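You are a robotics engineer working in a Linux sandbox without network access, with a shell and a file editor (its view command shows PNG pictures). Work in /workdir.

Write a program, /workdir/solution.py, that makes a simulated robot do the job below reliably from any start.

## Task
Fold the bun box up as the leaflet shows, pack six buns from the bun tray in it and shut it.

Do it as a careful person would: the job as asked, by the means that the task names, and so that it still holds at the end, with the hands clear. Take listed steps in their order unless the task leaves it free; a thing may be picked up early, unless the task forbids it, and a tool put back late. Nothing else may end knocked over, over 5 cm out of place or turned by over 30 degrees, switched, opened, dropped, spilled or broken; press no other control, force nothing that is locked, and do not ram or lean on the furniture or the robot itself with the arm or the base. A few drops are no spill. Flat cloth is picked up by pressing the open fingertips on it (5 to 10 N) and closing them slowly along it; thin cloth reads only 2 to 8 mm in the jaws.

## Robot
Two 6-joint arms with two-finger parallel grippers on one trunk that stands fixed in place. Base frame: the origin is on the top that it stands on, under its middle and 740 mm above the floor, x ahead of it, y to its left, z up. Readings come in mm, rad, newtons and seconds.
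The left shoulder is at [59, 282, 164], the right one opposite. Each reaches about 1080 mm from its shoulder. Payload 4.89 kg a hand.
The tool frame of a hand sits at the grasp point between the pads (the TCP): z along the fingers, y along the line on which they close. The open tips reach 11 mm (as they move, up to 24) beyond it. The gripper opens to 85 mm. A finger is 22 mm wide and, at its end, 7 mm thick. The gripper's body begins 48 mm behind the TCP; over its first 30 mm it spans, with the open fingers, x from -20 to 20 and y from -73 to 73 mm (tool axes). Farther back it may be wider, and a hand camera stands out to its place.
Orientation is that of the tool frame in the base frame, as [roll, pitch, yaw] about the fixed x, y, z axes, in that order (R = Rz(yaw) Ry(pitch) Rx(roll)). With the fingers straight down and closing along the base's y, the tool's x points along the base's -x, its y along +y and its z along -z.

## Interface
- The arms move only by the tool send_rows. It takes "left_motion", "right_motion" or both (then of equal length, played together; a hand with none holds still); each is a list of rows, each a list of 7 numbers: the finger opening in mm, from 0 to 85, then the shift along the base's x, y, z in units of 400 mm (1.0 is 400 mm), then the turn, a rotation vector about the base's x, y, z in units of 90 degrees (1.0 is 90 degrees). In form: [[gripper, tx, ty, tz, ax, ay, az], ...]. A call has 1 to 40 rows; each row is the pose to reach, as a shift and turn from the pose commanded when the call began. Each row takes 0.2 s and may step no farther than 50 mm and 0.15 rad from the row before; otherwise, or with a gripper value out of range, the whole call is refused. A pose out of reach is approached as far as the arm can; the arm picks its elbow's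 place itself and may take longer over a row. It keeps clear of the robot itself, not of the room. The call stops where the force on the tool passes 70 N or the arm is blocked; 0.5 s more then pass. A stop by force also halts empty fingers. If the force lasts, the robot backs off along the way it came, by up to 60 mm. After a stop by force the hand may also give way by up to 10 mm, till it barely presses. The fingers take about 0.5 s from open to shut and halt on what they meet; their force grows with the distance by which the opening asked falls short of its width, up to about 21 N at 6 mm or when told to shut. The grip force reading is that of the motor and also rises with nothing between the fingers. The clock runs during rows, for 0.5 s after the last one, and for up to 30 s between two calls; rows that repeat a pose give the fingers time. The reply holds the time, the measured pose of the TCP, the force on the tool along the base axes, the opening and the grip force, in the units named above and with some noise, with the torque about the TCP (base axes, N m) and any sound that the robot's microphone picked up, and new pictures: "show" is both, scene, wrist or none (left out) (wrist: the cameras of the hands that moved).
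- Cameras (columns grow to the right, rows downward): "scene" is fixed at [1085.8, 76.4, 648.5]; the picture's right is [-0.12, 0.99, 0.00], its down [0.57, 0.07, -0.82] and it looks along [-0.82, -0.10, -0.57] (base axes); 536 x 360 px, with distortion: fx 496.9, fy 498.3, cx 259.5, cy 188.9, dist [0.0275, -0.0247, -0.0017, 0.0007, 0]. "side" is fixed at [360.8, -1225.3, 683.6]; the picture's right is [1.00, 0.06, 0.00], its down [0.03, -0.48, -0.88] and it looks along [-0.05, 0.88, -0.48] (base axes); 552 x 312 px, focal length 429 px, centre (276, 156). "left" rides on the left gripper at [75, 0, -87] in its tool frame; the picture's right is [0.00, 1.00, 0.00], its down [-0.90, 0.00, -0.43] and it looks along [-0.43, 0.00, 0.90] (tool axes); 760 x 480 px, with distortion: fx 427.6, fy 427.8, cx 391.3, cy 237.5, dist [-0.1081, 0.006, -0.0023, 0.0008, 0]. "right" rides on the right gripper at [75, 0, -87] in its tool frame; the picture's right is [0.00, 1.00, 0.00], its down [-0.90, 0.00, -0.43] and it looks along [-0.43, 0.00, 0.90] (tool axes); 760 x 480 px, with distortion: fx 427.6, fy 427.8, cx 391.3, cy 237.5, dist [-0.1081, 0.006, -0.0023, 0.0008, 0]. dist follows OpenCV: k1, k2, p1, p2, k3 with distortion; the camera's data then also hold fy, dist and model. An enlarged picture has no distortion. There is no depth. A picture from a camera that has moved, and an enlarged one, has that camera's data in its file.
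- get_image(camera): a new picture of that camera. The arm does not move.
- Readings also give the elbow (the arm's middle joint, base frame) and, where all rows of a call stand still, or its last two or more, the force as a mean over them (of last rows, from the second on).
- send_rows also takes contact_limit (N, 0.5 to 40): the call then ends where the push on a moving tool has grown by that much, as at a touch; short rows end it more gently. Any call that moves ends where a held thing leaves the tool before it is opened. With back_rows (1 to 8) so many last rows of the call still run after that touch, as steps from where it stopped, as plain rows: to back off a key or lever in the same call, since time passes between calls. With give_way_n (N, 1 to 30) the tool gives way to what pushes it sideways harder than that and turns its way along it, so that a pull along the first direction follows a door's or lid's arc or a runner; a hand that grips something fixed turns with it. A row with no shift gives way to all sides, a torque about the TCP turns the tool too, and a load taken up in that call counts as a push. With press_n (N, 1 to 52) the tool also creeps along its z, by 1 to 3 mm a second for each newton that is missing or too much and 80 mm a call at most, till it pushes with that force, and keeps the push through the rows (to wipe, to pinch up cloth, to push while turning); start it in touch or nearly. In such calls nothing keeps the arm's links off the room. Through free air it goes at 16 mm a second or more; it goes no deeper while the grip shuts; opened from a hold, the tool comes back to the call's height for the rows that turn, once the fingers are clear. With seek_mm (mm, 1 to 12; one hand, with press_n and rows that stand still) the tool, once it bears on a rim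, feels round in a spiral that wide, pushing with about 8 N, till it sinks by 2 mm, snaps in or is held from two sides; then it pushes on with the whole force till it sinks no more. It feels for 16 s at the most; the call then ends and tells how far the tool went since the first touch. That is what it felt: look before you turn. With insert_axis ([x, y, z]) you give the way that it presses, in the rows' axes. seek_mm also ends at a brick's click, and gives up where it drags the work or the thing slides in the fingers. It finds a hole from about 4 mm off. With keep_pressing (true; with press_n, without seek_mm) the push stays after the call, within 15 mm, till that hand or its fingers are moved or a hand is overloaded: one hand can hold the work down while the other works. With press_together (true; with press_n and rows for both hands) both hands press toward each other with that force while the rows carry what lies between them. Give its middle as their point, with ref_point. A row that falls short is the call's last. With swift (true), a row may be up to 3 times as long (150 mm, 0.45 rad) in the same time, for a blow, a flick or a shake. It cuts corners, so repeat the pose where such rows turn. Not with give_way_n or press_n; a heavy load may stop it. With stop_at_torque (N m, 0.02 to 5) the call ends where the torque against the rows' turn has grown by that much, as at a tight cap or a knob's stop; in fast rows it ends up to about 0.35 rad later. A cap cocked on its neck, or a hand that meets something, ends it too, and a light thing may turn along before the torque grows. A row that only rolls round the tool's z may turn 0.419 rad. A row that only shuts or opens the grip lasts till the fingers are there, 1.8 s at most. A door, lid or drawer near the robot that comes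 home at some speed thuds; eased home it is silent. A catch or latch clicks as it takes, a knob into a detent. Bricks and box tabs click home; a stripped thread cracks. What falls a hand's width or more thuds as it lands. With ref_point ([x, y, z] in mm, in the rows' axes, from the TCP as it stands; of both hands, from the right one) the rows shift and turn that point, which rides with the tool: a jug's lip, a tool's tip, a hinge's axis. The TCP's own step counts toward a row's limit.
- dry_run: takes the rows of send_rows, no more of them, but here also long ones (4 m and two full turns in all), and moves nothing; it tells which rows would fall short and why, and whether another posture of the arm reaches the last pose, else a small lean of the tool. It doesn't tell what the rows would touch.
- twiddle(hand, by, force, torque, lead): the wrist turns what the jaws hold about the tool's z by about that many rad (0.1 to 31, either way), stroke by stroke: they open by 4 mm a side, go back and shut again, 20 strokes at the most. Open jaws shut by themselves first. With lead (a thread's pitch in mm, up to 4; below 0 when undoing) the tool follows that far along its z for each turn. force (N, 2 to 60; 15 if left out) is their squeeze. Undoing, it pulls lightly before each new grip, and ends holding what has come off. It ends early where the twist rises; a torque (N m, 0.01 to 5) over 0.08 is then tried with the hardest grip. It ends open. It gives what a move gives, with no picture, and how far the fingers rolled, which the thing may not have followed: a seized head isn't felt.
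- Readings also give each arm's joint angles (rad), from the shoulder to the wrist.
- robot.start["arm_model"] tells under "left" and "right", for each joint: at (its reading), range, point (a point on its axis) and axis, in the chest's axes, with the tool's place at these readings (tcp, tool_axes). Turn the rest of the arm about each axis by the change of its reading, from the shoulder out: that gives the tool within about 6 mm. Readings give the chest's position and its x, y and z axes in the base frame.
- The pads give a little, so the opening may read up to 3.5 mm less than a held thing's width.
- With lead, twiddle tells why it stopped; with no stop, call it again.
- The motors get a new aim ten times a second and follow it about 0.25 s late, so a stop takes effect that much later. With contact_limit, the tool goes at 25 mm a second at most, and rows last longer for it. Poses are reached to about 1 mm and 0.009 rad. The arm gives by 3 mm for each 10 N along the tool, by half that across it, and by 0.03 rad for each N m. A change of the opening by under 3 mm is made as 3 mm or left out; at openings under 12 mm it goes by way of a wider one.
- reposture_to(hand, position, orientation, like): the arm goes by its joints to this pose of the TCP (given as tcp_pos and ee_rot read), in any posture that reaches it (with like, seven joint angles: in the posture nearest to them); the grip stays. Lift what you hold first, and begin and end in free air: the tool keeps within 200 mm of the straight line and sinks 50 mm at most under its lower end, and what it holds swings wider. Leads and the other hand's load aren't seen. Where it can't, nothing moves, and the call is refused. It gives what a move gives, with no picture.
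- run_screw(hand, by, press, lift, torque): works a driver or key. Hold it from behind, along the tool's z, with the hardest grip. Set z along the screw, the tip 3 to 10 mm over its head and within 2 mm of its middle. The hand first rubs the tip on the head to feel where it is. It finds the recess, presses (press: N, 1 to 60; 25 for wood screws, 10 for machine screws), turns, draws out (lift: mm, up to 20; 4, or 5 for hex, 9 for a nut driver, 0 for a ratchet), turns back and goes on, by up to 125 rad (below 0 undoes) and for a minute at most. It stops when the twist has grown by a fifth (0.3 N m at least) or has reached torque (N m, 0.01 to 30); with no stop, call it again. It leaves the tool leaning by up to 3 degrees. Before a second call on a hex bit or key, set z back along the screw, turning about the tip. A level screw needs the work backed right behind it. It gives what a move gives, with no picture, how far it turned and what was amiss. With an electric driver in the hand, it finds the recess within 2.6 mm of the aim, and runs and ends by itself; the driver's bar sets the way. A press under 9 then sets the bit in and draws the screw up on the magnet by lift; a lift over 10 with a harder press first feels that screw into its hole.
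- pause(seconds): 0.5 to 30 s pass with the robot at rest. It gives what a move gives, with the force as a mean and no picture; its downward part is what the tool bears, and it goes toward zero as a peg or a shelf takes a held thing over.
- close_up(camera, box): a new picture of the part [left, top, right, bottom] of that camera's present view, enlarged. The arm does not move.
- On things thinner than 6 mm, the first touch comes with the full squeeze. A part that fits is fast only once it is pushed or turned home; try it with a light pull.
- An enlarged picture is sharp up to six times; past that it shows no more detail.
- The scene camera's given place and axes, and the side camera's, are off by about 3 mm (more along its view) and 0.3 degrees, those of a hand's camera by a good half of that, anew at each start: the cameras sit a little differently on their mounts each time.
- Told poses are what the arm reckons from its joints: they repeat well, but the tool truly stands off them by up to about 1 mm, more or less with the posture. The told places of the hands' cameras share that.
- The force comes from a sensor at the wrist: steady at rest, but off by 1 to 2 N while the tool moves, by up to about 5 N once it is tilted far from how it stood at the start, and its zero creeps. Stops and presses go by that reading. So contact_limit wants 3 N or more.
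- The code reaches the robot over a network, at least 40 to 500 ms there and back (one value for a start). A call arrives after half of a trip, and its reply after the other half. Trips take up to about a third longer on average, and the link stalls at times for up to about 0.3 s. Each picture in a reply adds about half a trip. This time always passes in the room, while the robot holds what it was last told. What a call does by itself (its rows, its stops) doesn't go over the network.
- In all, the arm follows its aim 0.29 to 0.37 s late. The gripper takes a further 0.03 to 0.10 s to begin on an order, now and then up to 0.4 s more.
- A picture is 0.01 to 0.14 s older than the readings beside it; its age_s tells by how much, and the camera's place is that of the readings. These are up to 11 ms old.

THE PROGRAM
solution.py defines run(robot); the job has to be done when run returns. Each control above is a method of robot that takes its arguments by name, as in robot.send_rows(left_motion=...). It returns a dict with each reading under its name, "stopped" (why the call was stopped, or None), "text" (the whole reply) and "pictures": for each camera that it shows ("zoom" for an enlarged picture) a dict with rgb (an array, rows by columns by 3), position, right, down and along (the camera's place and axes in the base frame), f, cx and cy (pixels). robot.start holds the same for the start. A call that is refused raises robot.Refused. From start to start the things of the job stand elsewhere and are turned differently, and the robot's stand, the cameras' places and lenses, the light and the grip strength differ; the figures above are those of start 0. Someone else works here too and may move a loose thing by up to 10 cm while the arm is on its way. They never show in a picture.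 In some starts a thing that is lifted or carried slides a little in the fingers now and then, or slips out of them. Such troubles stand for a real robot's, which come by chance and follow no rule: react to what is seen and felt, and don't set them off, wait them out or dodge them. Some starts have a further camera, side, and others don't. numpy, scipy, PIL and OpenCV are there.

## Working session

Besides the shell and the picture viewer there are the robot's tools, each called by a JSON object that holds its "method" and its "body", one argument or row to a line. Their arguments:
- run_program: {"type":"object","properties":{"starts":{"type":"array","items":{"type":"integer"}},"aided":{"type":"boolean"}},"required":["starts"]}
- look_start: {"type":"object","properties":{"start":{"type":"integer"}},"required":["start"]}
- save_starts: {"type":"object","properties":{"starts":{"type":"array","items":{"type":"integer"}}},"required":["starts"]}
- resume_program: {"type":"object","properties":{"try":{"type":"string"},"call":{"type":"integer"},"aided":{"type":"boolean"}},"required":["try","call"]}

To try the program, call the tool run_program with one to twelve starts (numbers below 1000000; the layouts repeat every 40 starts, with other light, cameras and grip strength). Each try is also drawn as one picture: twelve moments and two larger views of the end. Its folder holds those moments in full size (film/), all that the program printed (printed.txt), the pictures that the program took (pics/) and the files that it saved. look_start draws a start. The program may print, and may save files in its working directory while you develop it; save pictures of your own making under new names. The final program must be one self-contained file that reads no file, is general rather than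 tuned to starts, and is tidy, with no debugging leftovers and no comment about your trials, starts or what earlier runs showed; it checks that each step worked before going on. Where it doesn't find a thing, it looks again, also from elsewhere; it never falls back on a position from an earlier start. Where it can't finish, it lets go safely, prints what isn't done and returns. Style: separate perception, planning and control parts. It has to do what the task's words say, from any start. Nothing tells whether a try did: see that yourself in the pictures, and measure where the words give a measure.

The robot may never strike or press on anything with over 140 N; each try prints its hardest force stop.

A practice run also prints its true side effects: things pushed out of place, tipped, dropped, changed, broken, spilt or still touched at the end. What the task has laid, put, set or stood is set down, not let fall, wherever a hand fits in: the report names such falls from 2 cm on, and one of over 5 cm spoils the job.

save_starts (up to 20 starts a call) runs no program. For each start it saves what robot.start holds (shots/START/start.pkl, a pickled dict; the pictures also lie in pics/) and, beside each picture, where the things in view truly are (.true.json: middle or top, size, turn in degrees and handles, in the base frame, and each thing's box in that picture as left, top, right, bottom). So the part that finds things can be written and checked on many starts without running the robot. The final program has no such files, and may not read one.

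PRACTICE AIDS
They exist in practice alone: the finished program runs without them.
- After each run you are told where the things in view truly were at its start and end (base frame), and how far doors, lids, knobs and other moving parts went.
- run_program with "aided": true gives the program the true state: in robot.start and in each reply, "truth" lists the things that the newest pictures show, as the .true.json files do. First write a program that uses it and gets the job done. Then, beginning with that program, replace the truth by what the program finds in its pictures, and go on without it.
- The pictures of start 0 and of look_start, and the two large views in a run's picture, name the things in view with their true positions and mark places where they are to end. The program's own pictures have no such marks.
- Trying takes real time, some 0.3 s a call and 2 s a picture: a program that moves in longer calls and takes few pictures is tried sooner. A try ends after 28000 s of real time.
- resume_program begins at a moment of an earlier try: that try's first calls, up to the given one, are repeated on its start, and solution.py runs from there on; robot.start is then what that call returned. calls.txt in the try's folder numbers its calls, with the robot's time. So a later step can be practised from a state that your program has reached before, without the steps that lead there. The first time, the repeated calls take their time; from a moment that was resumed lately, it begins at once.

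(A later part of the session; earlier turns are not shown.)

```bash
cd /workdir && cat src/50_arms.py src/52_skills.py; cat tmp/mock.py; cat dev/trace.py
```

```text
# ---------------------------------------------------------------- control: the arms

MOST_ROWS, MOST_TURN = 40, 0.14


def rotation_between(one, two):
    return Rotation.from_matrix(two.R @ one.R.T).as_rotvec()


def as_rows(start, poses):
    return [[float(number) for number in (pose.gap, *(pose.p - start.p) / 400,
                                          *rotation_between(start, pose) * 2 / np.pi)]
            for pose in poses]


def spaced(start, poses, step):
    """The poses, with more between them where they lie farther apart than a row may go."""
    rows = []
    for pose in poses:
        shift, rotation = pose.p - start.p, rotation_between(start, pose)
        count = max(1, int(np.ceil(max(norm(shift) / step, norm(rotation) / MOST_TURN) - 1e-6)))
        rows += [Pose(start.p + shift * part, Rotation.from_rotvec(rotation * part).as_matrix()
                      @ start.R, pose.gap) for part in np.arange(1, count + 1) / count]
        start = pose
    return rows


class Arms:
    """Moves the hands by poses in the base frame, and reads the robot's senses."""

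    def __init__(self, robot):
        self.robot, self.reply, self.heard = robot, robot.start, ''
        self.aim = {hand: self.measured(hand) for hand in HANDS}

    def measured(self, hand):
        return Pose(vec(*self.reply[f'{hand}_tcp_pos']),
                    Rotation.from_euler('xyz', self.reply[f'{hand}_ee_rot']).as_matrix(),
                    float(np.clip(self.reply[f'{hand}_finger_gap'], 0, 85)))

    def force(self, hand):
        return vec(*self.reply[f'{hand}_force'])

    def holds(self, hand):
        """Whether the open jaws squeeze something. A light grip may read as none for a moment."""
        for _ in range(4):
            if self.reply[f'{hand}_finger_force'] > 0.45:
                return True
            self.wait(0.5)
        return False

    def settle(self, hand):
        """Counts the next move from where the hand is, which makes up for what it is off."""
        self.aim[hand] = self.measured(hand)._replace(gap=self.aim[hand].gap)

    def check_reach(self, hand, rows, text):
        """Raises Blocked if the controller's reply tells of a row that falls short."""
        if short := re.search(r'(?:out of reach|fall short).*?\(row (\d+): ([^;)]*)', text):
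            raise Blocked(f'{short[2]} ({hand} hand)', Arm(hand, rows[int(short[1]) - 1]).body,
                          Arm(other(hand), self.aim[other(hand)]).body)

    def ask(self, hand, rows):
        """Makes sure, without moving, that the controller takes the hand through the rows."""
        reply = self.robot.dry_run(**{f'{hand}_motion': as_rows(self.aim[hand], rows)})
        self.check_reach(hand, rows, reply['text'])

    def try_out(self, hand, poses):
        rows = spaced(self.aim[hand], poses, 20)
        self.ask(hand, [rows[int(i)] for i in np.linspace(0, len(rows) - 1, min(len(rows), MOST_ROWS))])

    def call(self, hand, rows, asking=False, **options):
        """Sends as many of the rows as go in one call. Gives the rest, and why it stopped."""
        aim = self.aim[hand]
        sent = list(itertools.takewhile(lambda row: norm(rotation_between(aim, row)) < 2.6,
                                        rows[:MOST_ROWS]))
        try:
            if asking:
                self.ask(hand, sent)
            self.reply = self.robot.send_rows(**{f'{hand}_motion': as_rows(aim, sent)}, **options)
        except self.robot.Refused as refusal:
            raise Trouble(f'a move was refused: {refusal}') from refusal
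        text, stopped = self.reply['text'], self.reply['stopped'] or ''
        self.heard += ' '.join(re.findall('heard:(.*)', text))
        row = re.search(r'row (\d+)', stopped)
        done = int(row[1]) if row else len(sent)
        self.aim[hand] = rows[done - 1]
        short = any(float(shift) > 2.5 or float(angle) > 0.1
                    for shift, angle in re.findall(r'short by ([\d.]+) mm and ([\d.]+) rad', text))
        if stopped or short or 'press_n' in options:
            self.settle(hand)
        if short:
            self.check_reach(hand, sent, text)
        return rows[done - bool(stopped):], stopped

    def move(self, hand, poses, step=45, holding=False, **options):
        """Moves through the poses. With a contact_limit, tells whether the hand met something."""
        for _ in range(12):
            poses, stopped = self.call(hand, spaced(self.aim[hand], poses, step), **options)
            if 'as much as was asked' in stopped:
                return True
            if stopped and ('left the tool' not in stopped or holding and not self.holds(hand)):
                break
            if not poses:
                return False
        raise Trouble(f'the {hand} hand: {stopped}')

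    def fly(self, hand, poses, step=45, holding=False, **options):
        """A move that ends in free air."""
        self.move(hand, poses, step, holding, **options)
        self.settle(hand)

    def lower(self, hand, pose, holding=False):
        """Goes over a pose, and down to it more slowly."""
        over = pose._replace(p=vec(*pose.p[:2], max(self.aim[hand].p[2], pose.p[2] + 12)))
        near = spaced(over, [shifted(pose, 12 * UP)], 28)
        self.fly(hand, [over, *near, *spaced(near[-1], [pose], 6)], holding=holding)

    def ease_down(self, hand, pose, last):
        """Goes down to a pose, feeling its way over the last stretch. Tells whether it met something."""
        self.lower(hand, shifted(pose, last * UP))
        return self.move(hand, [pose], last / 12, contact_limit=3)

    def lift(self, hand, height, holding=False):
        """Goes straight up, slowly at first."""
        pose = self.aim[hand]
        self.fly(hand, [shifted(pose, 6 * UP), shifted(pose, 16 * UP),
                        hover(shifted(pose, 16 * UP), height)], 35, holding)

    def grip(self, hand, gap):
        """Sets the jaws' opening and gives what they then measure."""
        self.move(hand, [self.aim[hand]._replace(gap=gap)] * 3)
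        return self.measured(hand).gap

    def press(self, hand, force, **options):
        """Presses straight down."""
        before = self.force(hand)[2]
        for _ in range(3):
            self.move(hand, [self.aim[hand]] * 5, press_n=force, insert_axis=[0, 0, -1], **options)
            if self.force(hand)[2] - before > 0.6 * force:
                return
        raise Trouble(f'the {hand} hand finds nothing to press on')

    def wait(self, seconds):
        self.reply = self.robot.pause(seconds=seconds)

    def views(self, cameras=(*HANDS, 'scene')):
        bodies = {hand: Arm(hand, self.measured(hand)).body for hand in HANDS}
        views = []
        for camera in cameras:
            blockers = join(MAST, *PEDESTAL.values(), *(
                some(body, np.r_[:WRIST, HAND + 3:FINGERS + 2]) if hand == camera else body
                for hand, body in bodies.items()))
            picture = self.robot.get_image(camera=camera)['pictures'][camera]
            views.append(View(picture, blockers, 1.5 if camera in HANDS else 4))
        return views
# ---------------------------------------------------------------- control: working the card

BUN_GRIP = 47  # the jaws' opening that holds a bun without denting it
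SET_TIME = 10  # seconds for which a crease is held past its place, so that it stays


class Worker:
    """One hand at the box. It takes poses in the box frame, put right by what it has felt."""

    def __init__(self, arms, hand, spot):
        self.arms, self.hand, self.spot, self.offset = arms, hand, spot, np.zeros(3)

    def placed(self, pose):
        return shifted(placed(self.spot, pose), self.offset)

    def move(self, poses, step, **options):
        return self.arms.move(self.hand, [self.placed(pose) for pose in poses], step, **options)

    def lower(self, pose):
        self.arms.lower(self.hand, self.placed(pose))

    def try_out(self, way):
        self.arms.try_out(self.hand, [self.placed(Pose(*pose)) for pose in zip(*way.poses)])

    def leave(self, way):
        self.arms.lift(self.hand, way.poses.p[0, 2])

    def outward(self, way):
        return yaw_matrix(self.spot[2]) @ way.out

    def feel_table(self, way):
        """Feels for the table beside the card's edge. It is not there where the card overhangs."""
        touch = way.at(0, way.radius)
        self.lower(way.start)
        on_table = self.move([shifted(touch, 8 * way.out + 2.5 * DOWN)], 1.2, contact_limit=3)
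        self.offset[2] = self.arms.aim[self.hand].p[2] - touch.p[2]
        if self.offset[2] > 2.3:
            raise Trouble('the finger came down on the card')
        return on_table

    def bear_on_edge(self, way):
        """Brings the side of the fingertip against the card's edge, reaching a little below it.

        An edge that lies on the table is first eased off it; the crease keeps it there. One that
        overhangs is felt for with the very tip, as the finger is thicker above that.
        """
        on_table, outward = self.feel_table(way), self.outward(way)
        free, rise = self.arms.force(self.hand), (0 if on_table else 1.8) * UP
        if not on_table:
            self.move([shifted(way.at(0, way.radius + 9), rise)] * 2, 3)
        for _ in range(4):
            self.move([shifted(way.at(0, way.radius - 7), rise)], 1.5, contact_limit=4)
            self.offset += ((self.arms.aim[self.hand].p - self.placed(way.at(0, way.radius)).p)
                            @ outward * outward)
            if on_table:
                eased = [way.at(angle, way.radius - 3) for angle in (0, 0, 0, 1, 2, 3, 3.5, 3.5)]
                self.move(eased + [way.at(angle, way.radius + 3) for angle in (3.5, 3.5, 0, 0)], 2)
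            else:
                self.move([way.at(0, way.radius + 2)] * 2, 2)
            self.move([way.at(0, way.radius - 3)] * 3, 2)
            if (self.arms.force(self.hand) - free) @ outward > 5:
                return
            if self.offset @ outward < -12:
                break
        raise Trouble("the finger does not find the card's edge")

    def hold(self, way, force):
        if isinstance(way, Pinch):
            self.pinch(way)
        else:
            self.lower(way.above)
            self.arms.press(self.hand, force, keep_pressing=True)

    def pinch(self, way):
        self.lower(way.down)
        if not 0.5 < self.arms.grip(self.hand, 0) < 14:
            raise Trouble('the jaws did not get the wall')

    def let_go(self, way):
        if isinstance(way, Pinch):
            self.arms.grip(self.hand, way.down.gap)
        self.leave(way)

    def slide_edge(self, way, goal):
        """Goes down until the jaws are round the leaflet's edge, takes it to a spot and lets it go."""
        try:
            if self.move([way.down], 5, contact_limit=4):
                raise Trouble('a finger met the leaflet')
            if not 0.3 < self.arms.grip(self.hand, 0) < 25:
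                raise Trouble('the jaws did not get the leaflet')
            self.spot = goal
            self.move([way.down._replace(gap=0)] * 2, 8)
        finally:
            self.arms.grip(self.hand, way.down.gap)
            self.arms.fly(self.hand, [hover(self.arms.aim[self.hand], way.poses.p[0, 2])], 20)

    def swing(self, way):
        """Folds a flat panel up and past its place, from where it springs back."""
        self.bear_on_edge(way)
        angles = np.r_[0, 2, 5, 9, 14:way.peak:23j, way.peak]
        self.move([way.at(angle, way.radius - 3 - min(angle, 30) / 30) for angle in angles], 6)
        if way.peak > 120:
            self.arms.wait(SET_TIME)
        back = [way.at(angle, way.radius - 3) for angle in np.linspace(way.peak, 100, 6)]
        self.move(back + [way.at(100, way.radius + 10)], 12)

    def turn_ear(self, way):
        self.lower(way.at(way.BEHIND))
        self.move([way.at(angle) for angle in np.r_[way.BEHIND:way.PEAK:29j, way.PEAK]], 9)
        self.arms.wait(SET_TIME)
        self.move([way.at(angle) for angle in np.r_[way.PEAK:way.CLEAR:7j, way.CLEAR]], 15)

    def lock_front(self, way):
        """Raises the front wall, rolls its top over the ears and pushes the tabs into their slots."""
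        self.bear_on_edge(way)
        self.move([way.raised(angle) for angle in np.r_[0, 1.5, 3, 5, 7:45:10j]], 9)
        self.offset[2] = 0
        self.move([way.raised(angle) for angle in np.r_[50:90:9j, 90]]
                  + [way.rolled_over(angle) for angle in np.r_[8:80:11j, 80]], 12)
        self.move([way.rolled_over(80, gap) for gap in (12, 22, 32, 42, 46, 46)], 45)
        self.move([way.tucked(*place) for place in way.TUCK], 4)
        self.arms.heard = ''
        self.snap_in(way)
        self.arms.grip(self.hand, 25)
        self.arms.lift(self.hand, 95)
        self.lower(way.jaws(-70.5, -70.5, 59))
        self.arms.press(self.hand, 20)
        if 'click' not in self.arms.heard:
            raise Trouble('the front wall did not lock')

    def snap_in(self, way):
        """The tabs scrape over the floor: the arm helps the jaws until the two walls lie together."""
        self.move([way.jaws(-76.5, -52, 5)] * 2 + [way.jaws(-76, -58, 5, 0)] * 4, 4)
        for push in (18, 26, 34):
            if self.arms.measured(self.hand).gap < 11.5:
                break
            rows = [shifted(self.arms.aim[self.hand], rise * UP) for rise in np.linspace(0, 2.5, 10)]
            self.arms.move(self.hand, rows, press_n=push, insert_axis=list(self.outward(way)))
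        self.move([way.jaws(-78.5, -62.5, 6, 0)] * 3, 4)

    def raise_back(self, way):
        """Takes the lid and the back wall up by the flap, and lets them spring back."""
        self.lower(way.start)
        self.move([way.at(3, way.radius)], 6)
        angles = np.r_[3, 4, 6:way.peak:27j, way.peak]
        self.move([way.at(angle, way.radius - angle / 25) for angle in angles], 15)
        self.arms.wait(SET_TIME)
        self.move([way.at(angle, way.radius - 4) for angle in np.r_[105:52:14j]]
                  + [way.at(52, way.radius + 25)], 20)

    def lay_lid(self, way):
        """Lays the lid over until its flap hangs just before the front wall."""
        self.lower(way.start)
        self.move([way.laying(angle) for angle in np.r_[way.lid:160:37j, 160]], 10)

    def back_up(self, stop, worker, way):
        """Pushes the box a little ahead, so that the other hand knows just where it is."""
        self.lower(stop.at(45))
        self.move([stop.at(5)], 12)
        for ahead in (stop.AHEAD / 2, stop.AHEAD):
            self.move([stop.at(-ahead)] * 2, 3)
            pushed = self.arms.measured(self.hand).p - self.placed(stop.at(0)).p
            forward = yaw_matrix(self.spot[2]) @ Y
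            worker.offset = pushed @ forward * forward
            worker.move([way.laying(160)], 3)

    def straddle(self, way, places, farther=0):
        self.move([way.straddling(y + farther, *rest) for y, *rest in places], 2)

    def tuck_flap(self, way):
        """Draws the flap in and dips it behind the front wall; farther in, if it meets the wall's top."""
        free = self.arms.force(self.hand)[2]
        self.straddle(way, way.DRAW_IN)
        for farther in (0, 3, 6):
            self.straddle(way, way.DIP, farther)
            if self.arms.force(self.hand)[2] - free < 15:
                return self.straddle(way, way.RELEASE)
            self.straddle(way, way.DIP[:1], farther)
        raise Trouble('the flap does not go in')

    def press_lid(self, way):
        """Presses the lid down until its creases have set."""
        free = self.arms.force(self.hand)[2]
        for place in way.PRESS:
            self.straddle(way, [place])
            if self.arms.force(self.hand)[2] - free > 10:
                raise Trouble('the lid does not go down')
        self.arms.wait(SET_TIME)
        self.move([shifted(way.straddling(*way.PRESS[-1]), 14 * UP)], 3)
import sys,glob,pickle,time,traceback
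for f in sorted(glob.glob('/workdir/src/*.py')): exec(compile(open(f).read(),f,'exec'),globals())
np.set_printoptions(precision=0,suppress=True,linewidth=200)
W=pickle.load(open('/workdir/tmp/worlds.pkl','rb'))
class Mock:
    class Refused(Exception): pass
    def __init__(s,n):
        s.r=dict(pickle.load(open(f'/workdir/shots/{n}/start.pkl','rb')));s.start=dict(s.r);s.rows=0;s.calls=0;s.worst=[];s.job=None
    def pose(s,h): return Pose(vec(*s.r[h+'_tcp_pos']),Rotation.from_euler('xyz',s.r[h+'_ee_rot']).as_matrix(),max(0,s.r[h+'_finger_gap']))
    def send_rows(s,**k):
        h='left' if 'left_motion' in k else 'right';M=np.array(k[h+'_motion']);p=s.pose(h);s.rows+=len(M);s.calls+=1
        assert len(M)<=40
        P=Pose(p.p+M[:,1:4]*400,Rotation.from_rotvec(M[:,4:]*np.pi/2).as_matrix()@p.R,M[:,0])
        a=Arm(h,P);o=Caution().between(a.body,Arm(other(h),s.pose(other(h))).body).min()+8
        m=s.job.room.arm_margin(a,capsules(((0,0,-99),(0,0,-99),1))).min()
        if min(o,m)<-3: s.worst.append(f"{'/'.join([f.name for f in traceback.extract_stack()[:-1] if f.name not in ('call','move','fly')][-2:])}:{h[0]}:{o:.0f},{m:.0f}")
        s.r={**s.r,h+'_tcp_pos':P.p[-1],h+'_ee_rot':Rotation.from_matrix(P.R[-1]).as_euler('xyz'),h+'_finger_gap':M[-1,0],'text':'heard: click','stopped':None}
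        return s.r
    def pause(s,seconds): s.rows+=seconds*5;return s.r
def survey(j):
    j.spot=vec(*w['box']);j.room=Room(w['edge'],w['leaflet'],w['tray'],list(to_world(w['tray'],TRAY_PLACES)),j.caution);j.arms.robot.job=j
Job.survey=survey
Job.find_box=lambda j,*a,**k:([],Fit(j.spot,a[0] if a else j.folds,1,1))
Job.find_leaflet=lambda j:j.go_to_rest()
shows_bun=lambda *a:1
Job.fit=lambda j,*a:Fit(j.spot,j.folds,1,1)
shows_rather=lambda *a:1
find_buns=lambda *a:list(job.room.buns)+[to_world(job.spot,Pack.PLACES[i]*(1,1,0)) for i in job.filled]
Arms.views=lambda *a:[None]
Arms.holds=lambda *a:True
Worker.bear_on_edge=lambda w,way:w.lower(way.start)
Worker.snap_in=lambda w,way:setattr(w.arms,'heard','click')
Mock.dry_run=lambda s,**k:{'text':''}
Arms.force=lambda *a:np.zeros(3)
Arms.press=lambda *a,**k:None
_g=Arms.grip
Arms.grip=lambda a,h,g:max(_g(a,h,g),3)
_sl=Job.slide_leaflet
def sl(j,goal): out.append(f'L{norm(goal[:2]-j.room.leaflet[:2]):.0f}');_sl(j,goal)
Job.slide_leaflet=sl
MOST_TRIES=3
def short(n): return ''.join(w[0] for w in n.split())+(n[-3] if 'wing' in n else n[1] if ' ' not in n else '')
_c=Job.carry
def carry(j,hand,grip,path): out.append(f">{hand[0]}{'t' if grip.lean else ''}({path[-1][0]:.0f},{path[-1][1]:.0f},{wrap(path[-1][2]):.0f})");_c(j,hand,grip,path)
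Job.carry=carry
_r=Job.get_ready
def ready(j):
    c=_r(j);out.append(f"{short(c.step.name)}{c.hand[0].upper()}");return c
Job.get_ready=ready
_m=Job.make_plan
Job.make_plan=lambda j:(out.append('P'),_m(j))[1]
import builtins
def print(*a): out.append('['+' '.join(map(str,a))+']')
if __name__=='__main__':
  for n in map(int,sys.argv[1:]):
    w=W[n];R=Mock(n);out=[];t=time.time();job=Job(R)
    try: job.work();job.tidy_up()
    except Trouble as e: out.append('FAIL '+str(e))
    except Exception: out.append(traceback.format_exc())
    builtins.print(n,' '.join(out),f'| {R.calls} calls {R.rows/5+R.calls*.8:.0f}s sim, {time.time()-t:.0f}s cpu',R.worst,flush=True)


# ======== development tracing
import time, builtins, pickle, traceback
_t0 = time.time(); _DRY = 1
_log = open('log.txt', 'w')
_N = {'calls': 0, 'clock': 0, 'job': None, 'truth': {}, 'looks': 0, 'pics': []}
def print(*a): builtins.print(f"[{_N['calls']}|{_N['clock']:.0f}|{time.time()-_t0:.0f}]", *a, file=_log, flush=True)
np.set_printoptions(precision=1, suppress=True, linewidth=250)
class _Robot:
    def __init__(s, robot): s.r = robot; s.start = robot.start; s.Refused = robot.Refused
    def __getattr__(s, name):
        def call(**k):
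            _N['calls'] += name != 'dry_run' or _DRY
            r = getattr(s.r, name)(**k); _N['clock'] = r.get('clock', _N['clock'])
            for t in r.get('truth', []): _N['truth'][t['name'] if t['name'] != 'bun' else ('bun', len(_N['truth']))] = t
            if name == 'dry_run' and 'short' in r['text']: print('DRY', r['text'][:250])
            if name == 'get_image': _N['pics'].append((k['camera'], r['pictures'][k['camera']]))
            if name == 'send_rows':
                h = 'left' if 'left_motion' in k else 'right'
                extra = [l for l in r['text'].split('\n') if l and not l.startswith(('left_', 'right_', 'chest', 'clock', 'left joints', 'right joints', 'stopped', 'stops so'))]
                who = [f.name for f in traceback.extract_stack()[:-1] if f.name not in ('call', 'move', 'fly', '<lambda>', 'run', '<module>', 'w')][-2:]
                p = vec(*r[h+'_tcp_pos']); j = _N['job']
                loc = to_local(j.spot, p) if j and j.spot is not None else p
                print('  ', '/'.join(who), h[0], len(k[h+'_motion']), loc, 'F', r[h+'_force'], 'O', r[other(h)+'_force'], 'g', r[h+'_finger_gap'], r[h+'_finger_force'], (r['stopped'] or '').replace('the force on the tool changed by as much as was asked', 'TOUCH').split(';')[0], ' | '.join(extra)[:250])
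            return r
        return call
def _wrap(owner, name, before=None, after=None):
    f = getattr(owner, name) if not isinstance(owner, dict) else owner[name]
    def w(*a, **k):
        if before: before(*a, **k)
        t = time.time(); r = f(*a, **k)
        if after: after(r, time.time()-t, *a, **k)
        return r
    owner.__setitem__(name, w) if isinstance(owner, dict) else setattr(owner, name, w)
def _short(n): return n[8:].replace('left', 'l').replace('right', 'r').replace(' lid ', ' ').replace('front ear', 'fe').replace('back ear', 'be')
def _views0(arms, *a): _N['truth'] = {}; _N['pics'] = []
def _views1(r, t, arms, *a):
    j = _N['job']; _N['looks'] += 1
    pics = {c: {**p, 'rgb': cv2.imencode('.png', p['rgb'])[1]} for c, p in _N['pics']}
    pickle.dump(dict(pics=pics, poses={h: tuple(arms.measured(h)) for h in HANDS}, truth=list(_N['truth'].values()), spot=j.spot, folds=j.folds, filled=j.filled, call=_N['calls']), open(f"look{_N['looks']:03d}.pkl", 'wb'))
_wrap(Arms, 'views', _views0, _views1)
def _fit(f, t, views, spot, folds, *a):
    b = _N['truth'].get('bun box'); e = ''
    if b: d = f.spot - (*b['centre'][:2], b['yaw']); d[2] = wrap(d[2]); e = f"ERR {d} tilt {b['tilt']}"
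    print(f"look{_N['looks']} fit", f.spot, f'share {f.share:.2f} sd {f.error:.1f}', e, f'{t:.1f}s', {_short(n): t['now'] for n, t in _N['truth'].items() if 'now' in t and n.startswith('bun box') and abs(t['now']) > .5})
_wrap(globals(), 'fit_box', None, _fit)
_wrap(globals(), 'shows_rather', None, lambda r, t, *a: print(f'rather {r:.2f}'))
def _plans(r, t, *a): print('PLANNED', len(r), r and not r[-1].then.stages, f'cost {sum(x.choice.cost for x in r):.0f} {t:.0f}s')
_wrap(Planner, 'plan', None, _plans)
_wrap(Job, 'carry', lambda j, hand, grip, path: print('CARRY', hand, type(grip).__name__, grip.lean, path[0], path[-1]))
def _plan(c, t, *a):
    lean = lambda w: round(float(np.degrees(np.arccos(min(1, -w.poses.R[1][2, 2])))))
    print('PLAN', c.step.name, c.hand, f'cost {c.cost:.0f} lean {lean(c.work)}', c.hold and (c.hold.poses.p[1], lean(c.hold)), c.spot)
_wrap(Job, 'get_ready', None, _plan)
def _state(j, *a):
    r = j.room; L = lambda v: np.round(v, 1).tolist()
    print('STATE', repr(dict(call=_N['calls'], spot=L(j.spot), folds={k: float(v) for k, v in j.folds.items()}, done=j.done, filled=sorted(j.filled), room=[L(r.edge), L(r.leaflet), L(r.tray), L(r.buns), L(r.home)], rest={h: [np.round(v, 4).tolist() for v in p] for h, p in j.rest.items()})))
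for _n in ('next_step', 'slide_leaflet', 'tidy_up'): _wrap(Job, _n, _state)
_wrap(globals(), 'search_leaflet', None, lambda r, t, *a: print('LEAFLET', r[0], f'{r[1]:.1f} {t:.1f}s'))
_wrap(globals(), 'search_table_edge', None, lambda r, t, *a: print('EDGE', r[0], f'{r[1]:.1f} {t:.1f}s'))
_wrap(globals(), 'search_tray', None, lambda r, t, *a: print('TRAY', r[0], np.round(r[1] * 100), _N['truth'].get('bun tray', {}).get('centre'), _N['truth'].get('bun tray', {}).get('yaw')))
_wrap(Job, 'reach_for_leaflet', None, lambda r, t, j, goal: print('LGRIP', r[0], r[1].slant, r[1].down.p, r[1].down.R[:, 2] * 100, r[1].cost, j.room.leaflet, goal))
def _buns(r, t, *a):
    T = [vec(*v['centre']) for k, v in _N['truth'].items() if k[0] == 'bun']
    print('BUNS', len(r), 'of', len(T), [(np.round(b[:2]).tolist(), T and round(float(min(norm(b[:2] - x[:2]) for x in T)), 1)) for b in r])
_wrap(globals(), 'find_buns', None, _buns)
_REF = []
def _learn(c, b):
    print('LEARN', b)
    if b.bodies:
        m = distances(*b.bodies) - Caution().to_arm; i = np.unravel_index(m.argmin(), m.shape); print('   nearest', i, round(float(m.min())))
        _REF.append((str(b), [tuple(x) for x in b.bodies])); pickle.dump(_REF, open('refusals.pkl', 'wb'))
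_wrap(Caution, 'learn', _learn)
def _init(r, t, j, robot):
    _N['job'] = j
    S = globals().get('RESUME')
    if S:
        _N['calls'] = S['call']; j.spot = vec(*S['spot']); j.folds, j.done, j.filled = S['folds'], S['done'], set(S['filled'])
        edge, leaflet, tray, buns, home = S['room']
        j.room = Room(vec(*edge), vec(*leaflet), vec(*tray), [vec(*v) for v in buns], j.caution, None if home == leaflet else vec(*home))
        j.rest = {h: Pose(np.array(p), np.array(R), g) for h, (p, R, g) in S['rest'].items()}
_wrap(Job, '__init__', None, _init)
_run = run
def run(robot):
    try: _run(_Robot(robot))
    except Exception: print(traceback.format_exc())
    print('END')
```

```bash
cd /workdir && cat src/42_ways.py; cat tmp/mock_all.txt | cut -c1-260; cat tmp/all.sh
```

```text
# ---------------------------------------------------------------- planning: the ways of the hands
# Each class below is one way for a hand to do one step, in the box frame. Its `poses` mark out
# the room that the hand needs; the first of them hovers over the start.

HOVER = 175
STANDING = {'wall': 91, 'ear': 86, 'wing': 92, 'flap': 54}


def hover(pose, height=HOVER):
    return pose._replace(p=vec(*pose.p[:2], max(height, pose.p[2])))


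def leaning(toward, degrees):
    """The way that the fingers point when the hand leans toward a side."""
    return DOWN * cos(degrees) - toward * sin(degrees)


class Way:
    poses = None
    cost = 0
    holding = 28  # newtons with which the other hand has to press the box down
    alone = 0  # how many of the poses come before the other hand joins in
    bears = np.zeros((1, 3))  # points that need the table under them
    line = None  # a point on the line along which the hand pushes, and the line's normal
    touch = None  # where the fingertip comes down, and the card's edge beside it

    def beside(self, hold):
        """How far the push passes by the place at which the other hand holds."""
        return abs((hold.point - self.line[0]) @ self.line[1]) if self.line else 0


class Swing(Way):
    """A shut fingertip bears on the free edge of a flat panel and swings it round its crease."""

    def __init__(self, name, radius, peak, offset, closing, lean):
        self.out, self.radius, self.peak = PANELS[name].out, radius, peak
        along = np.cross(UP, self.out)
        self.crease = self.out * PANELS[name].hinge + offset + 1.3 * UP
        self.R = tool_axes(leaning(along, lean), turn(UP, closing) @ along)
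        deep, wide = (11, 7) if closing % 180 == 0 else (7, 11)
        self.corner = (self.R[:, 2] * tip_reach(0) - self.out * deep
                       + np.sign(lean) * wide * leaning(along, lean - 90))
        edge = self.crease + self.out * radius
        self.start = self.bearing(edge + 8 * self.out + 4 * UP)
        self.poses = stack([hover(self.start), self.start, self.at(60, radius),
                            self.at(peak, radius), hover(self.at(100, radius + 12))])
        self.cost = 3 * abs(lean) + 25 * (closing % 180 > 0)
        self.bears, self.line = self.crease[None], (self.crease, along)
        self.touch = (edge + (8 + deep) * self.out, edge)

    def bearing(self, point):
        """The pose with the fingertip's leading lower corner at a point."""
        return Pose(point - self.corner, self.R, 0)

    def at(self, angle, radius):
        return self.bearing(self.crease + radius * (self.out * cos(angle) + UP * sin(angle))
                            + 1.3 * (self.out * sin(angle) - UP * cos(angle)))


class FrontSwing(Swing):
    """The front wall is swung up and its top rolled over; the jaws then pinch the inner wall in."""

    TUCK = ((-5, 38, -82), (-5, 38, -82), (5, 38, -82), (12, 39, -81), (20, 40, -79), (30, 42, -77),
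            (38, 43, -76.5), (45, 44, -76.5), (52, 48, -76.5), (61, 54, -76.5), (61, 54, -76.5))
    holding = 40

    def __init__(self, offset, closing):
        super().__init__('front', 105.5, 90, offset, closing, 0)
        self.cost, self.x = 0, offset[0]
        self.poses = stack([hover(self.start), self.start, self.at(50, 105), self.at(90, 105),
                            self.rolled_over(80), self.jaws(-82, -29, 57), self.jaws(-77, -39, 5),
                            hover(self.jaws(-83, -58, 5))])

    def jaws(self, outer, inner, height, gap=None):
        """The pose with the pads at these two places along y."""
        wide = inner - outer
        return Pose(vec(self.x, (outer + inner) / 2, height + tip_reach(wide)), self.R,
                    wide if gap is None else gap)

    def raised(self, angle):
        return shifted(self.at(angle, 105.5 - angle / 45), 2.5 * Y)

    def rolled_over(self, angle, gap=0):
        radius = 52 - angle / 22.5
        inner = -78.5 + radius * sin(angle) - 1.5 * cos(angle)
        return self.jaws(inner - gap, inner, 52.5 + radius * cos(angle) + 1.5 * sin(angle))

    def tucked(self, angle, radius, outer):
        """One finger outside the front wall, the other on the inner wall, which hangs at this angle."""
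        return self.jaws(outer, -67 + radius * cos(angle) + 1.5 * sin(angle),
                         52.5 - radius * sin(angle) + 1.5 * cos(angle))


class BackSwing(Swing):
    """A fingertip that leans back bears on the flap, and swings the lid and the back wall up as one."""

    def __init__(self, offset, closing):
        super().__init__('back', 197, 109, offset, closing, 0)
        self.R, self.corner = turn(X, -22) @ self.R, turn(X, -22) @ self.corner
        self.start = self.at(3, 228)
        self.poses = stack([hover(self.start), self.start, self.at(3, 197), self.at(45, 195),
                            self.at(80, 194), self.at(109, 193), hover(self.at(52, 222), 260)])
        self.bears = np.array([self.crease, self.crease - 100 * Y])
        self.line = self.touch = None


class EarPush(Way):
    """The side of a shut fingertip turns an ear in, low down and past its place."""

    BEHIND, PEAK, CLEAR = -62, 144, 68

    def __init__(self, sx, sy, flip):
        self.crease, self.out, self.inward = vec(99 * sx, 71 * sy, 9), sy * Y, -sx * X
        self.flip = flip
        self.poses = stack([hover(self.at(self.BEHIND))]
                           + [self.at(angle) for angle in (self.BEHIND, -20, 0, 20, 40, 60, 90, 144)]
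                           + [hover(self.at(self.CLEAR))])

    def behind(self, angle):
        return self.out * sin(angle) - self.inward * cos(angle)

    def at(self, angle):
        normal = self.behind(angle)
        z = unit(DOWN - 0.1 * normal)
        R = tool_axes(z, np.cross(z, self.flip * self.behind(np.clip(angle, -20, 90))))
        beside = CARD / 2 + 11 * abs(normal @ R[:, 0]) + 7 * abs(normal @ R[:, 1])
        return tip_at(self.crease + 38 * self.behind(angle + 90) + beside * normal, R)


class LidPush(Way):
    """The open jaws straddle the lid: the rear finger lays it over, the front one tucks the flap.

    The paths give the inner corners of the front and the rear fingertip as (y, z, y, z).
    """

    DRAW_IN = ((-88, 83, -3, 83), (-78, 79.5, 2, 82), (-68, 77, 6, 81.5), (-58, 73, 8, 80.5))
    DIP = ((-58, 73, 8, 80.5), (-58.5, 67, 7, 74), (-59.5, 61.5, 6, 67), (-59.5, 61.5, 6, 67))
    RELEASE = ((-64, 62, 6, 67), (-69, 63, 6, 67), (-74, 64, 6, 67), (-78.5, 64, 6, 67))
    PRESS = ((-80, 60, 5, 60), (-81, 57, 4, 53), (-81, 57, 4, 53))
    alone = 3

    def __init__(self, flip, folds):
        self.flip, self.wall, self.lid = flip, folds['back'], folds['back'] + folds['lid']
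        self.start = shifted(self.laying(self.lid), 28 * Y)
        pushed = [shifted(self.straddling(*place), -Backstop.AHEAD * Y)
                  for place in (self.DRAW_IN[-1], self.DIP[-1], self.PRESS[-1])]
        self.poses = stack([hover(self.start, 265), self.start, self.laying(125), self.laying(160),
                            *pushed, hover(pushed[-1])])
        self.bears = np.array([(x, y, 0) for x in (-90, 90) for y in (-90, 65)])

    def laying(self, lid):
        """The back wall comes up first, while the lid goes over to this angle from the table."""
        wall = np.interp(lid, (self.lid, min(self.lid + 60, 160)), (self.wall, 90))
        radius = np.interp(lid, (51, 93, 112, 140), (122, 125, 125, 120))
        y = 74 + 50.5 * cos(wall) + radius * cos(lid) + 1.5 * sin(lid)
        z = 1.5 + 50.5 * sin(wall) + radius * sin(lid) - 1.5 * cos(lid)
        return self.straddling(y - 85, z, y, z)

    def straddling(self, *corners):
        front, rear = vec(0, *corners[:2]), vec(0, *corners[2:])
        R = tool_axes(np.cross(rear - front, X), self.flip * (rear - front))
        return tip_at((front + rear) / 2, R, min(85, norm(rear - front)))


class Pack(Way):
    """The jaws set the buns down, with the fingers in the gaps between them."""

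    PLACES = np.array([(x, y, 0) for y in (32, -23) for x in (-58, 58, 0)], float)

    def __init__(self, closing):
        self.R = tool_axes(DOWN, heading(closing))
        self.poses = stack([hover(around_bun(vec(0, -23, 0), self.R), 130)]
                           + [around_bun(place, self.R) for place in self.PLACES])
        self.bears = np.array([(x, y, 0) for x in (-70, 70) for y in (-45, 55)])


def around_bun(bun, R, floor=CARD + 1):
    """The fingertips reach a little below the widest part of a bun that lies on a floor this high."""
    return tip_at(vec(*bun[:2], floor + 9.5), R, 52)


class Hold(Way):
    """The shut fingertips press a flat panel down on the table."""

    def __init__(self, point, toward, lean, closing):
        self.point = vec(*point, CARD)
        self.down = tip_at(self.point, tool_axes(leaning(heading(toward), lean),
                                                 heading(toward + closing)))
        self.above = shifted(self.down, (5 + 11 * sin(lean)) * UP)
        self.poses = stack([hover(self.down, 125), self.down])
        self.cost, self.bears = abs(lean - 15), self.point[None]


class Pinch(Way):
    """The jaws pinch a standing wall."""

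    def __init__(self, point, across, lean, height):
        R = tool_axes(leaning(np.cross(UP, across), lean), across)
        self.down = tip_at(vec(*point, height), R)._replace(gap=36)
        self.poses = stack([hover(self.down, 125), self.down])
        self.lean, self.cost = lean, 2 * abs(lean)


class Drag(Way):
    """The open fingertips press on the flat blank and take it along."""

    def __init__(self, y, closing):
        self.down = tip_at(vec(0, y, CARD), tool_axes(DOWN, heading(closing)), 60)
        self.poses = stack([hover(self.down, 125), self.down])
        self.lean, self.cost = 0, abs(y - 30) / 2


class LeafletGrip(Way):
    """The jaws pinch the leaflet's top edge; the poses are in the leaflet's frame.

    To keep off the wall the hand slants along the edge, and stands more upright than the board.
    """

    def __init__(self, slant, across, upright, flip):
        along, up = on_leaflet([(sin(slant), -cos(slant)), (0, 1)]) @ turn(X, upright).T
        tip = on_leaflet([(across, LEAFLET_LENGTH - 8 - 18 * cos(slant))])[0]
        self.down = tip_at(tip, tool_axes(along, flip * np.cross(X, up)))._replace(gap=66)
        self.poses = stack([shifted(self.down, 85 * UP), self.down])
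        self.slant, self.cost = slant, upright ** 2 / 16 + slant ** 2 / 80 + abs(across) / 20


class Backstop(Way):
    """The corner of a shut fingertip stands behind the back wall."""

    AHEAD = 16  # the box may slide under the push on its lid; it is pushed on to this far ahead

    def __init__(self, flip, back, lean):
        self.R = turn(X, -back) @ tool_axes(leaning(X, lean), flip * Y)
        self.wall = vec(0, 74 + 7 * cos(back), 41)
        self.poses = stack([hover(self.at(45), 150), self.at(45), self.at(-self.AHEAD)])
        self.cost = abs(lean) + back - 30

    def at(self, behind):
        return tip_at(self.wall + behind * Y, self.R)


class Step:
    """The ways to work and to hold for one step, and which of them go together."""

    def __init__(self, name, works, holds, before, after, between=()):
        self.name, self.works, self.after = name, works, {**before, **after}
        self.points = box_points(before, self.after, *({**before, **shape} for shape in between))
        walls = join(box_capsules(before), box_capsules(self.after))
        self.holds = [hold for hold in holds if not isinstance(hold, Hold)
                      or clearance(hand_capsules(hold.poses), walls).min() > 6]
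        if self.holds:
            self.holding = stack([hold.poses for hold in self.holds])
            self.pairs = [self.partners(work) for work in works]

    def partners(self, work):
        holding = hand_capsules(self.holding)
        apart = [clearance(holding, hand_capsules(Pose(*pose))).min(1) for pose in zip(*work.poses)]
        fits = np.min(apart[work.alone:], 0) > ARMS_APART
        return np.flatnonzero(fits & [work.beside(hold) <= 31 for hold in self.holds])

    def only(self, work, hold):
        step = copy.copy(self)
        step.works = [work]
        if hold:
            step.holds, step.holding, step.pairs = [hold], stack([hold.poses]), [[0]]
        return step


def holds_at(xs, ys):
    return [Hold(point, toward, lean, closing) for point in itertools.product(xs, ys)
            for toward in range(0, 360, 45) for lean in (12, 24, 36)
            for closing in range(0, 360, 90)]


def swings(name, radius, peak, offsets):
    return [Swing(name, radius, peak, offset, closing, lean) for offset in offsets
            for closing in (0, 180) for lean in (0, -18, 18)]


def pinches(walls, height):
    return [Pinch(point, flip * across, lean, height) for point, across in walls
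            for flip in (1, -1) for lean in (0, -25, 25)]


def grips_of(folds):
    """The ways to take the box along."""
    walls = [((99 * sx, 0), X) for side, sx in SIDES.items() if f'{side} wall' in folds]
    walls += [((0, -70.5), Y)] * ('inner' in folds)
    return pinches(walls, 36) or [Drag(y, closing) for y in (-20, 30, 80)
                                  for closing in range(0, 360, 90)]


def make_step(name, folds):
    """The step that folds this panel when the box has these folds."""
    words = name.split()
    sx, kind = SIDES.get(words[0]), words[-1]
    if kind == 'wall':
        ears = {f'{words[0]} {end} ear': -33 for end in ENDS}
        return Step(name, swings(name, 50.5, 160, [y * Y for y in (0, -35, 35)]),
                    holds_at((-55 * sx, -30 * sx), (-30, 0, 30)), folds,
                    {name: STANDING[kind], **ears}, [{name: 10}, {name: 50}])
    if kind == 'ear':
        return Step(name, [EarPush(sx, ENDS[words[1]], flip) for flip in (1, -1)],
                    holds_at((-50 * sx, 0, 50 * sx), (-40, 30, 100)), folds, {name: STANDING[kind]})
    if kind == 'front':
        return Step(name, [FrontSwing(x * X, closing) for x in (0, -15, 15) for closing in (90, 270)],
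                    holds_at((-30, 0, 30), (25, 35)), folds,
                    {'front': 90, 'rim': 85, 'inner': 95}, [{name: 5}, {name: 50}])
    if kind == 'wing':
        return Step(name, swings(name, 44, 155, [y * Y for y in (205, 220)]),
                    holds_at((-50 * sx, -25 * sx), (180, 200, 220)), folds,
                    {name: STANDING[kind]}, [{name: 10}])
    if kind == 'flap':
        return Step(name, swings(name, 42, 106, [x * X for x in (0, -35, 35)]),
                    holds_at((-30, 0, 30), (160, 175)), folds, {name: STANDING[kind]}, [{name: 10}])
    if kind == 'back':
        return Step(name, [BackSwing(x * X, closing) for x in (0, -30, 30) for closing in (0, 180)],
                    pinches([((x, -70.5), Y) for x in (0, -45, 45)], 28), folds,
                    {'back': 44, 'lid': 9}, [{name: 5}, {name: 25}])
    if kind == 'bun':
        return Step(name, [Pack(closing) for closing in range(45, 360, 90)], [], folds, {})
    return Step(name, [LidPush(flip, folds) for flip in (1, -1)],
                [Backstop(flip, back, lean) for flip in (1, -1) for back in (30, 42)
                 for lean in (0, -25, 25)], folds, {'back': 89, 'lid': 90, 'flap': 88})
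0 P L105 P rwR >l(138,-183,3) lwR rbeL >l(213,-133,18) rfeR >l(263,-133,23) lbeR >l(263,-158,78) lfeL frR >l(263,-183,88) flR >l(338,-183,88) rwiL >l(338,-183,43) lwiR >l(363,-158,78) baR >l(313,-158,68) buL buL buL buL buL buL >l(288,-133,58) liR L105 | 279 c
1 P L130 P >l(35,-260,32) rwL >l(10,-285,17) lwR >rt(-215,-310,107) rbeR >r(-90,-235,142) lfeL >r(-40,-185,-153) rfeR >r(60,-160,-128) lbeL >r(-40,-210,-108) frR >r(-40,-210,-93) flR lwiL >r(-65,-260,-58) rwiR >r(160,-210,-98) baL buL buL buL buL buL P [Trying
2 P lwR rwL lfeL rbeL rfeL >l(448,-159,97) lbeR frL rwiL lwiR flR >l(448,-159,77) baR buL buL buL buL buR buR >l(398,-159,82) liR | 207 calls 688s sim, 41s cpu []
3 P >r(56,-134,24) lwR >r(106,-84,64) rwL >r(156,-109,44) rfeR >r(231,-159,84) rbeR >r(281,-184,94) lfeR >r(56,-184,24) lbeR >r(206,-134,39) frR rwiL >r(206,-209,44) lwiR >r(306,-159,89) flR >r(256,-134,-151) baR buR buR buR buR buR buR liL | 274 calls 881s si
4 P lwR >r(263,-169,56) rwL rfeR >r(338,-169,71) lfeR rbeL >r(313,-194,156) lbeR >r(288,-169,-134) frR >r(188,-94,-129) lwiL rwiR >r(163,-69,-119) flR baL buR buR buR buR buR buR >r(188,-69,-124) liR | 240 calls 764s sim, 53s cpu []
5 P L80 P rwL >l(43,-153,21) lwR >l(118,-128,36) rfeR >l(168,-203,56) rbeL >l(168,-178,91) lfeL >l(43,-178,26) lbeR >l(118,-128,51) frR >l(118,-178,81) flR lwiR >l(143,-103,126) rwiR >l(-7,-203,81) baR >r(-157,-203,51) buR buR buR buR buR buR >r(-282,-228,-64)
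6 P lwR rwL lfeL rbeL rfeL >l(385,-70,101) lbeR frL flR rwiL lwiR baR buL buL buL buL buR buR >l(360,-70,96) liL | 199 calls 647s sim, 38s cpu []
7 P L130 P rwL >l(275,-55,27) lwR rfeL >l(250,-80,32) rbeL >l(300,-80,37) lbeL >l(325,-80,57) lfeL frL lwiR rwiL >l(400,-130,67) flR >l(400,-130,82) baR >l(350,-105,82) buL buL buL buL buL buL >l(325,-80,77) liL L130 | 269 calls 838s sim, 85s cpu []
8 P lwR rwL lfeR rbeL rfeL >l(426,-179,115) lbeR frL rwiL lwiR >l(426,-129,100) flL >l(426,-104,85) baR buL buL buL buL buL buR liL | 210 calls 689s sim, 44s cpu []
9 P L105 P >r(134,-131,51) rwL lwR rfeL >l(159,-131,46) rbeL >l(134,-156,91) lfeL >l(34,-206,16) lbeR >l(159,-106,46) frR >l(184,-206,31) rwiL >l(159,-231,36) lwiR >l(234,-256,76) flR >l(9,-206,76) baR >r(-166,-181,51) buR buR buR buR buR buR >r(-266,-206,-64)
10 P rwL >r(68,-151,23) lwR rfeL >l(43,-201,13) lbeR rbeL >l(-107,-201,-32) lfeR >r(-107,-201,-42) frR flL >r(-32,-226,-72) lwiL rwiR >r(168,-176,-102) baR buL buL buL buL buL >l(193,-101,-117) buR liR | 244 calls 819s sim, 71s cpu ['hover_over/travel:l:-4,11'
11 P L80 P rwL >l(60,-150,20) lwR >l(35,-200,15) lbeR >l(85,-175,20) rfeL rbeL >l(-90,-175,-25) lfeR >r(-90,-175,-45) frR flL >r(-65,-200,-50) rwiR >r(-40,-225,-80) lwiL >r(210,-200,-115) baR buL buL buL buL buL buL liR L80 | 264 calls 831s sim, 83s cpu []
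12 P L80 P rwL >l(59,-151,23) lwR >l(134,-126,38) rfeR rbeL >l(159,-151,93) lfeL >l(359,-151,128) lbeR frR rwiR >l(384,-126,93) flR lwiR baR >l(334,-126,88) buL buL buL buL buL buR >l(259,-126,83) liL L80 | 261 calls 849s sim, 136s cpu ['lower/lower:r:84,-7']
13 P >l(239,-254,61) rwL >l(164,-154,31) lwR rbeL rfeL >l(314,-204,96) lfeR >l(189,-154,-164) lbeR >l(214,-179,-159) frL >l(139,-104,-144) lwiR >l(114,-104,-124) flR >l(114,-129,-109) rwiR >l(164,-154,-109) baR buL buL buL buL buL buL liL | 256 calls 843s sim,
14 P L80 P rwL >l(178,-135,33) lwR rfeL rbeL >l(128,-185,93) lfeL >l(78,-210,8) lbeR >l(228,-185,43) frR rwiL >l(253,-235,28) lwiR >l(228,-310,23) flL >l(3,-210,78) baR >r(-222,-235,103) buR buR buR buR buR buR >r(-272,-235,-62) liR L80 | 280 calls 943s sim, 4
15 P >l(192,-269,72) rwL >r(42,-169,22) lwR >l(17,-194,22) lbeR rfeL >l(67,-194,12) rbeL >l(-83,-169,-28) lfeR frR >r(-108,-194,-48) flL >r(-58,-219,-83) lwiL >r(-58,-219,-63) rwiR >r(142,-194,-93) baL buL buL buL buL buL buL liR | 255 calls 813s sim, 93s cpu 
16 P L105 P rwL >l(18,-161,23) lwR >l(18,-186,23) lbeR rfeL >l(-107,-186,-22) lfeR >l(168,-236,58) rbeL >l(218,-211,73) frR >l(218,-236,78) flR >l(93,-211,78) lwiR >l(18,-211,113) rwiR >l(-7,-211,83) baR >r(-157,-186,53) buR buR buR buR buR buR >r(-282,-211,-6
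17 P rwL >l(279,-100,93) lwR lfeL rbeL rfeL >l(329,-50,103) lbeR frL lwiR >l(354,-75,98) rwiL flR baR buL buL buL buR buR buR >l(304,-75,93) liL | 215 calls 712s sim, 55s cpu []
18 P lwR rwL lfeL rfeL >l(307,-122,123) rbeL lbeL frL rwiR lwiR >l(307,-122,98) flR >l(382,-97,88) baR buL buL buL buL buL buR liL | 212 calls 721s sim, 67s cpu []
19 P L80 P rwL >l(60,-158,22) lwR >l(110,-108,37) rfeR >l(160,-133,42) rbeL >l(185,-133,87) lfeL >l(385,-133,117) lbeR frL rwiL >l(385,-133,92) flR lwiR >l(385,-133,87) baR >l(310,-158,72) buL buL buL buL buL buL >l(260,-183,47) liR L80 | 270 calls 858s sim, 8
20 P >l(60,-263,41) rwL >l(35,-263,11) lwR >rt(-215,-313,111) rbeR >r(35,-213,86) rfeL >r(10,-188,121) lfeL >r(60,-138,-139) lbeL >r(-65,-213,-114) frR >r(-65,-213,-94) flR >r(-165,-363,-39) lwiR >r(-90,-263,-54) rwiR >r(160,-213,-99) baL buL buL buL buL buL b
21 P rwL lwR rbeL rfeL >l(292,-105,34) lbeR >l(292,-105,74) lfeL frR rwiL lwiR >l(342,-180,79) flR >l(367,-130,84) baR >l(342,-105,74) buL buL buL buL buL buL >l(292,-105,64) liR | 226 calls 720s sim, 53s cpu []
22 P lwR rwL lbeR lfeL >l(361,159,111) rfeL >l(386,109,116) rbeR frR lwiR flR rwiL baR buL buL buL buL buL buL liL | 205 calls 680s sim, 48s cpu []
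23 P >r(248,-180,15) lwR >r(323,-155,135) rwR lfeR lbeR rbeR >r(373,-155,75) rfeR >r(373,-105,60) frR lwiR flR rwiL >r(398,-105,85) baR >r(348,-105,85) buR buR buR buR buR buR >r(323,-105,45) liR | 230 calls 744s sim, 56s cpu []
24 P L130 P rwL lwR rbeL lbeR rfeL >l(-90,-190,-43) lfeR frR flL >r(10,-215,-68) lwiL rwiR >l(85,-190,-78) baL >l(135,-190,-78) buL buL buL buL buL >l(210,-115,-88) buR liL L130 | 246 calls 809s sim, 78s cpu []
26 P >l(135,-209,54) rwL >l(60,-234,9) lwR rbeL lbeR >l(110,-184,14) rfeL >l(-90,-184,-41) lfeR frR flL >r(-15,-209,-71) lwiL rwiR >r(160,-209,-96) baL buL buL buL buL buL buL liR | 227 calls 741s sim, 58s cpu []
27 P rwL >l(234,-34,49) lwR rbeL rfeL >l(284,-59,49) lbeR lfeR frR rwiL >l(334,-109,54) lwiR >l(334,-109,99) flR >l(384,-59,99) baR >l(309,-59,94) buR buR buR buR buR buR >l(284,-59,69) liR | 229 calls 729s sim, 63s cpu []
28 P L80 P rwL lwR rbeL >l(166,-128,27) rfeR >l(166,-153,92) lfeL >l(66,-203,12) lbeR >l(191,-128,47) frR >l(241,-203,47) rwiL lwiR >l(241,-278,67) flR >l(16,-203,77) baR >r(-234,-253,97) buR buR buR buR buR buR >r(-234,-228,-58) liR L80 | 277 calls 907s sim, 
29 P lwR rwL lfeL rfeL >l(297,-126,119) rbeL >l(347,-76,124) lbeR frL rwiR lwiR flR >l(397,-26,104) baR buL buL buL buR buR buR liL | 214 calls 715s sim, 69s cpu []
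30 P rwL >r(181,-109,38) lwR rfeR rbeL >l(256,-59,53) lbeL >l(306,-59,68) lfeR frL lwiR >l(381,-134,68) rwiL flL >l(381,-134,83) baR >l(356,-109,78) buR buR buR buR buR buR >l(331,-84,63) liL | 235 calls 738s sim, 58s cpu ['hover_over/travel:l:-4,40']
31 P rwL >r(128,-140,34) lwR rfeR >r(203,-190,79) rbeR >r(303,-190,89) lfeR >l(403,-165,109) lbeR frL rwiR flR >l(403,-165,99) lwiR >l(378,-165,79) baR >l(328,-165,74) buR buR buR buR buR buR >r(228,-190,44) liR | 246 calls 794s sim, 58s cpu []
32 P rwL >r(58,-108,32) lwR rfeL >r(33,-183,22) lbeR >r(133,-133,37) rbeL >r(208,-208,102) lfeL frL flR rwiR >r(-17,-208,-78) lwiL >r(133,-183,-88) baL >r(208,-183,-78) buL buL buL buL buL buL >r(183,-158,-98) liR | 259 calls 881s sim, 61s cpu []
33 P rwL lwR rfeR rbeL >r(56,-188,21) lbeR >l(-94,-188,-24) lfeR >l(-94,-188,-49) frR flL >r(-19,-213,-39) rwiR >r(6,-213,-64) lwiR >r(131,-188,-94) baL buL buL buL buL buL buL liR | 243 calls 843s sim, 87s cpu []
34 P L80 P rwL >l(51,-154,20) lwR >l(1,-204,20) lbeR >l(76,-204,15) rbeL rfeL >l(-99,-179,-25) lfeR >l(-99,-179,-45) frR flL >r(-24,-229,-45) rwiR >r(-24,-229,-75) lwiL >r(-149,-279,75) baR >r(-224,-254,75) buR buR buR buR buR buR >r(-249,-229,-60) liR L80 | 2
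35 P rwL lwR lfeL rfeL >l(281,-143,109) rbeL >l(356,-68,109) lbeR frL flR rwiL lwiR >l(356,-68,104) baR buL buL buL buL buL buR >l(306,-68,99) liL | 213 calls 691s sim, 47s cpu []
36 P rwL lwR rfeL lfeR rbeL >l(312,-34,97) lbeR frL lwiR >l(362,-34,102) rwiL >l(362,-59,107) flR baR >l(337,-59,102) buL buL buR buR buR buR >l(287,-59,92) liL | 224 calls 729s sim, 56s cpu []
37 P >r(88,214,-93) rwR >r(63,164,-18) lwL >l(138,139,-23) rfeR rbeL >r(263,189,2) lfeR >r(188,139,57) lbeL frR flL >l(138,114,57) lwiL >l(263,39,12) rwiL >l(138,64,-48) baL buL buL buL buL buL buL >l(163,64,-43) liR | 260 calls 852s sim, 72s cpu []
38 P L130 P rwL >l(232,-137,108) lwR lfeL rfeL rbeR >l(307,-62,68) lbeL >l(282,-62,63) frL >l(332,-62,68) lwiR rwiL >l(382,-112,83) flR baR >l(332,-112,83) buL buL buL buL buL buL >l(307,-87,83) liL L130 | 264 calls 838s sim, 87s cpu []
39 P rwL >r(182,-133,35) lwR rfeR rbeL >r(307,-108,75) lfeR >r(282,-158,170) lbeR >l(257,-183,165) frL >r(282,-108,100) flR >l(332,-108,115) rwiR >l(357,-108,120) lwiR >l(357,-108,90) baR >l(282,-108,85) buR buR buR buR buR buR >l(257,-108,55) liR | 258 calls 
export OMP_NUM_THREADS=1 OPENBLAS_NUM_THREADS=1
cd /workdir; S=$1; shift; A=();B=(); i=0
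for n in ${@:-$(seq 0 39)}; do if ((i++%2)); then B+=($n); else A+=($n); fi; done
python3 $S ${A[@]} > tmp/o0.txt 2>&1 & python3 $S ${B[@]} > tmp/o1.txt 2>&1; wait; cat tmp/o0.txt tmp/o1.txt | sort -s -n -k1,1
```

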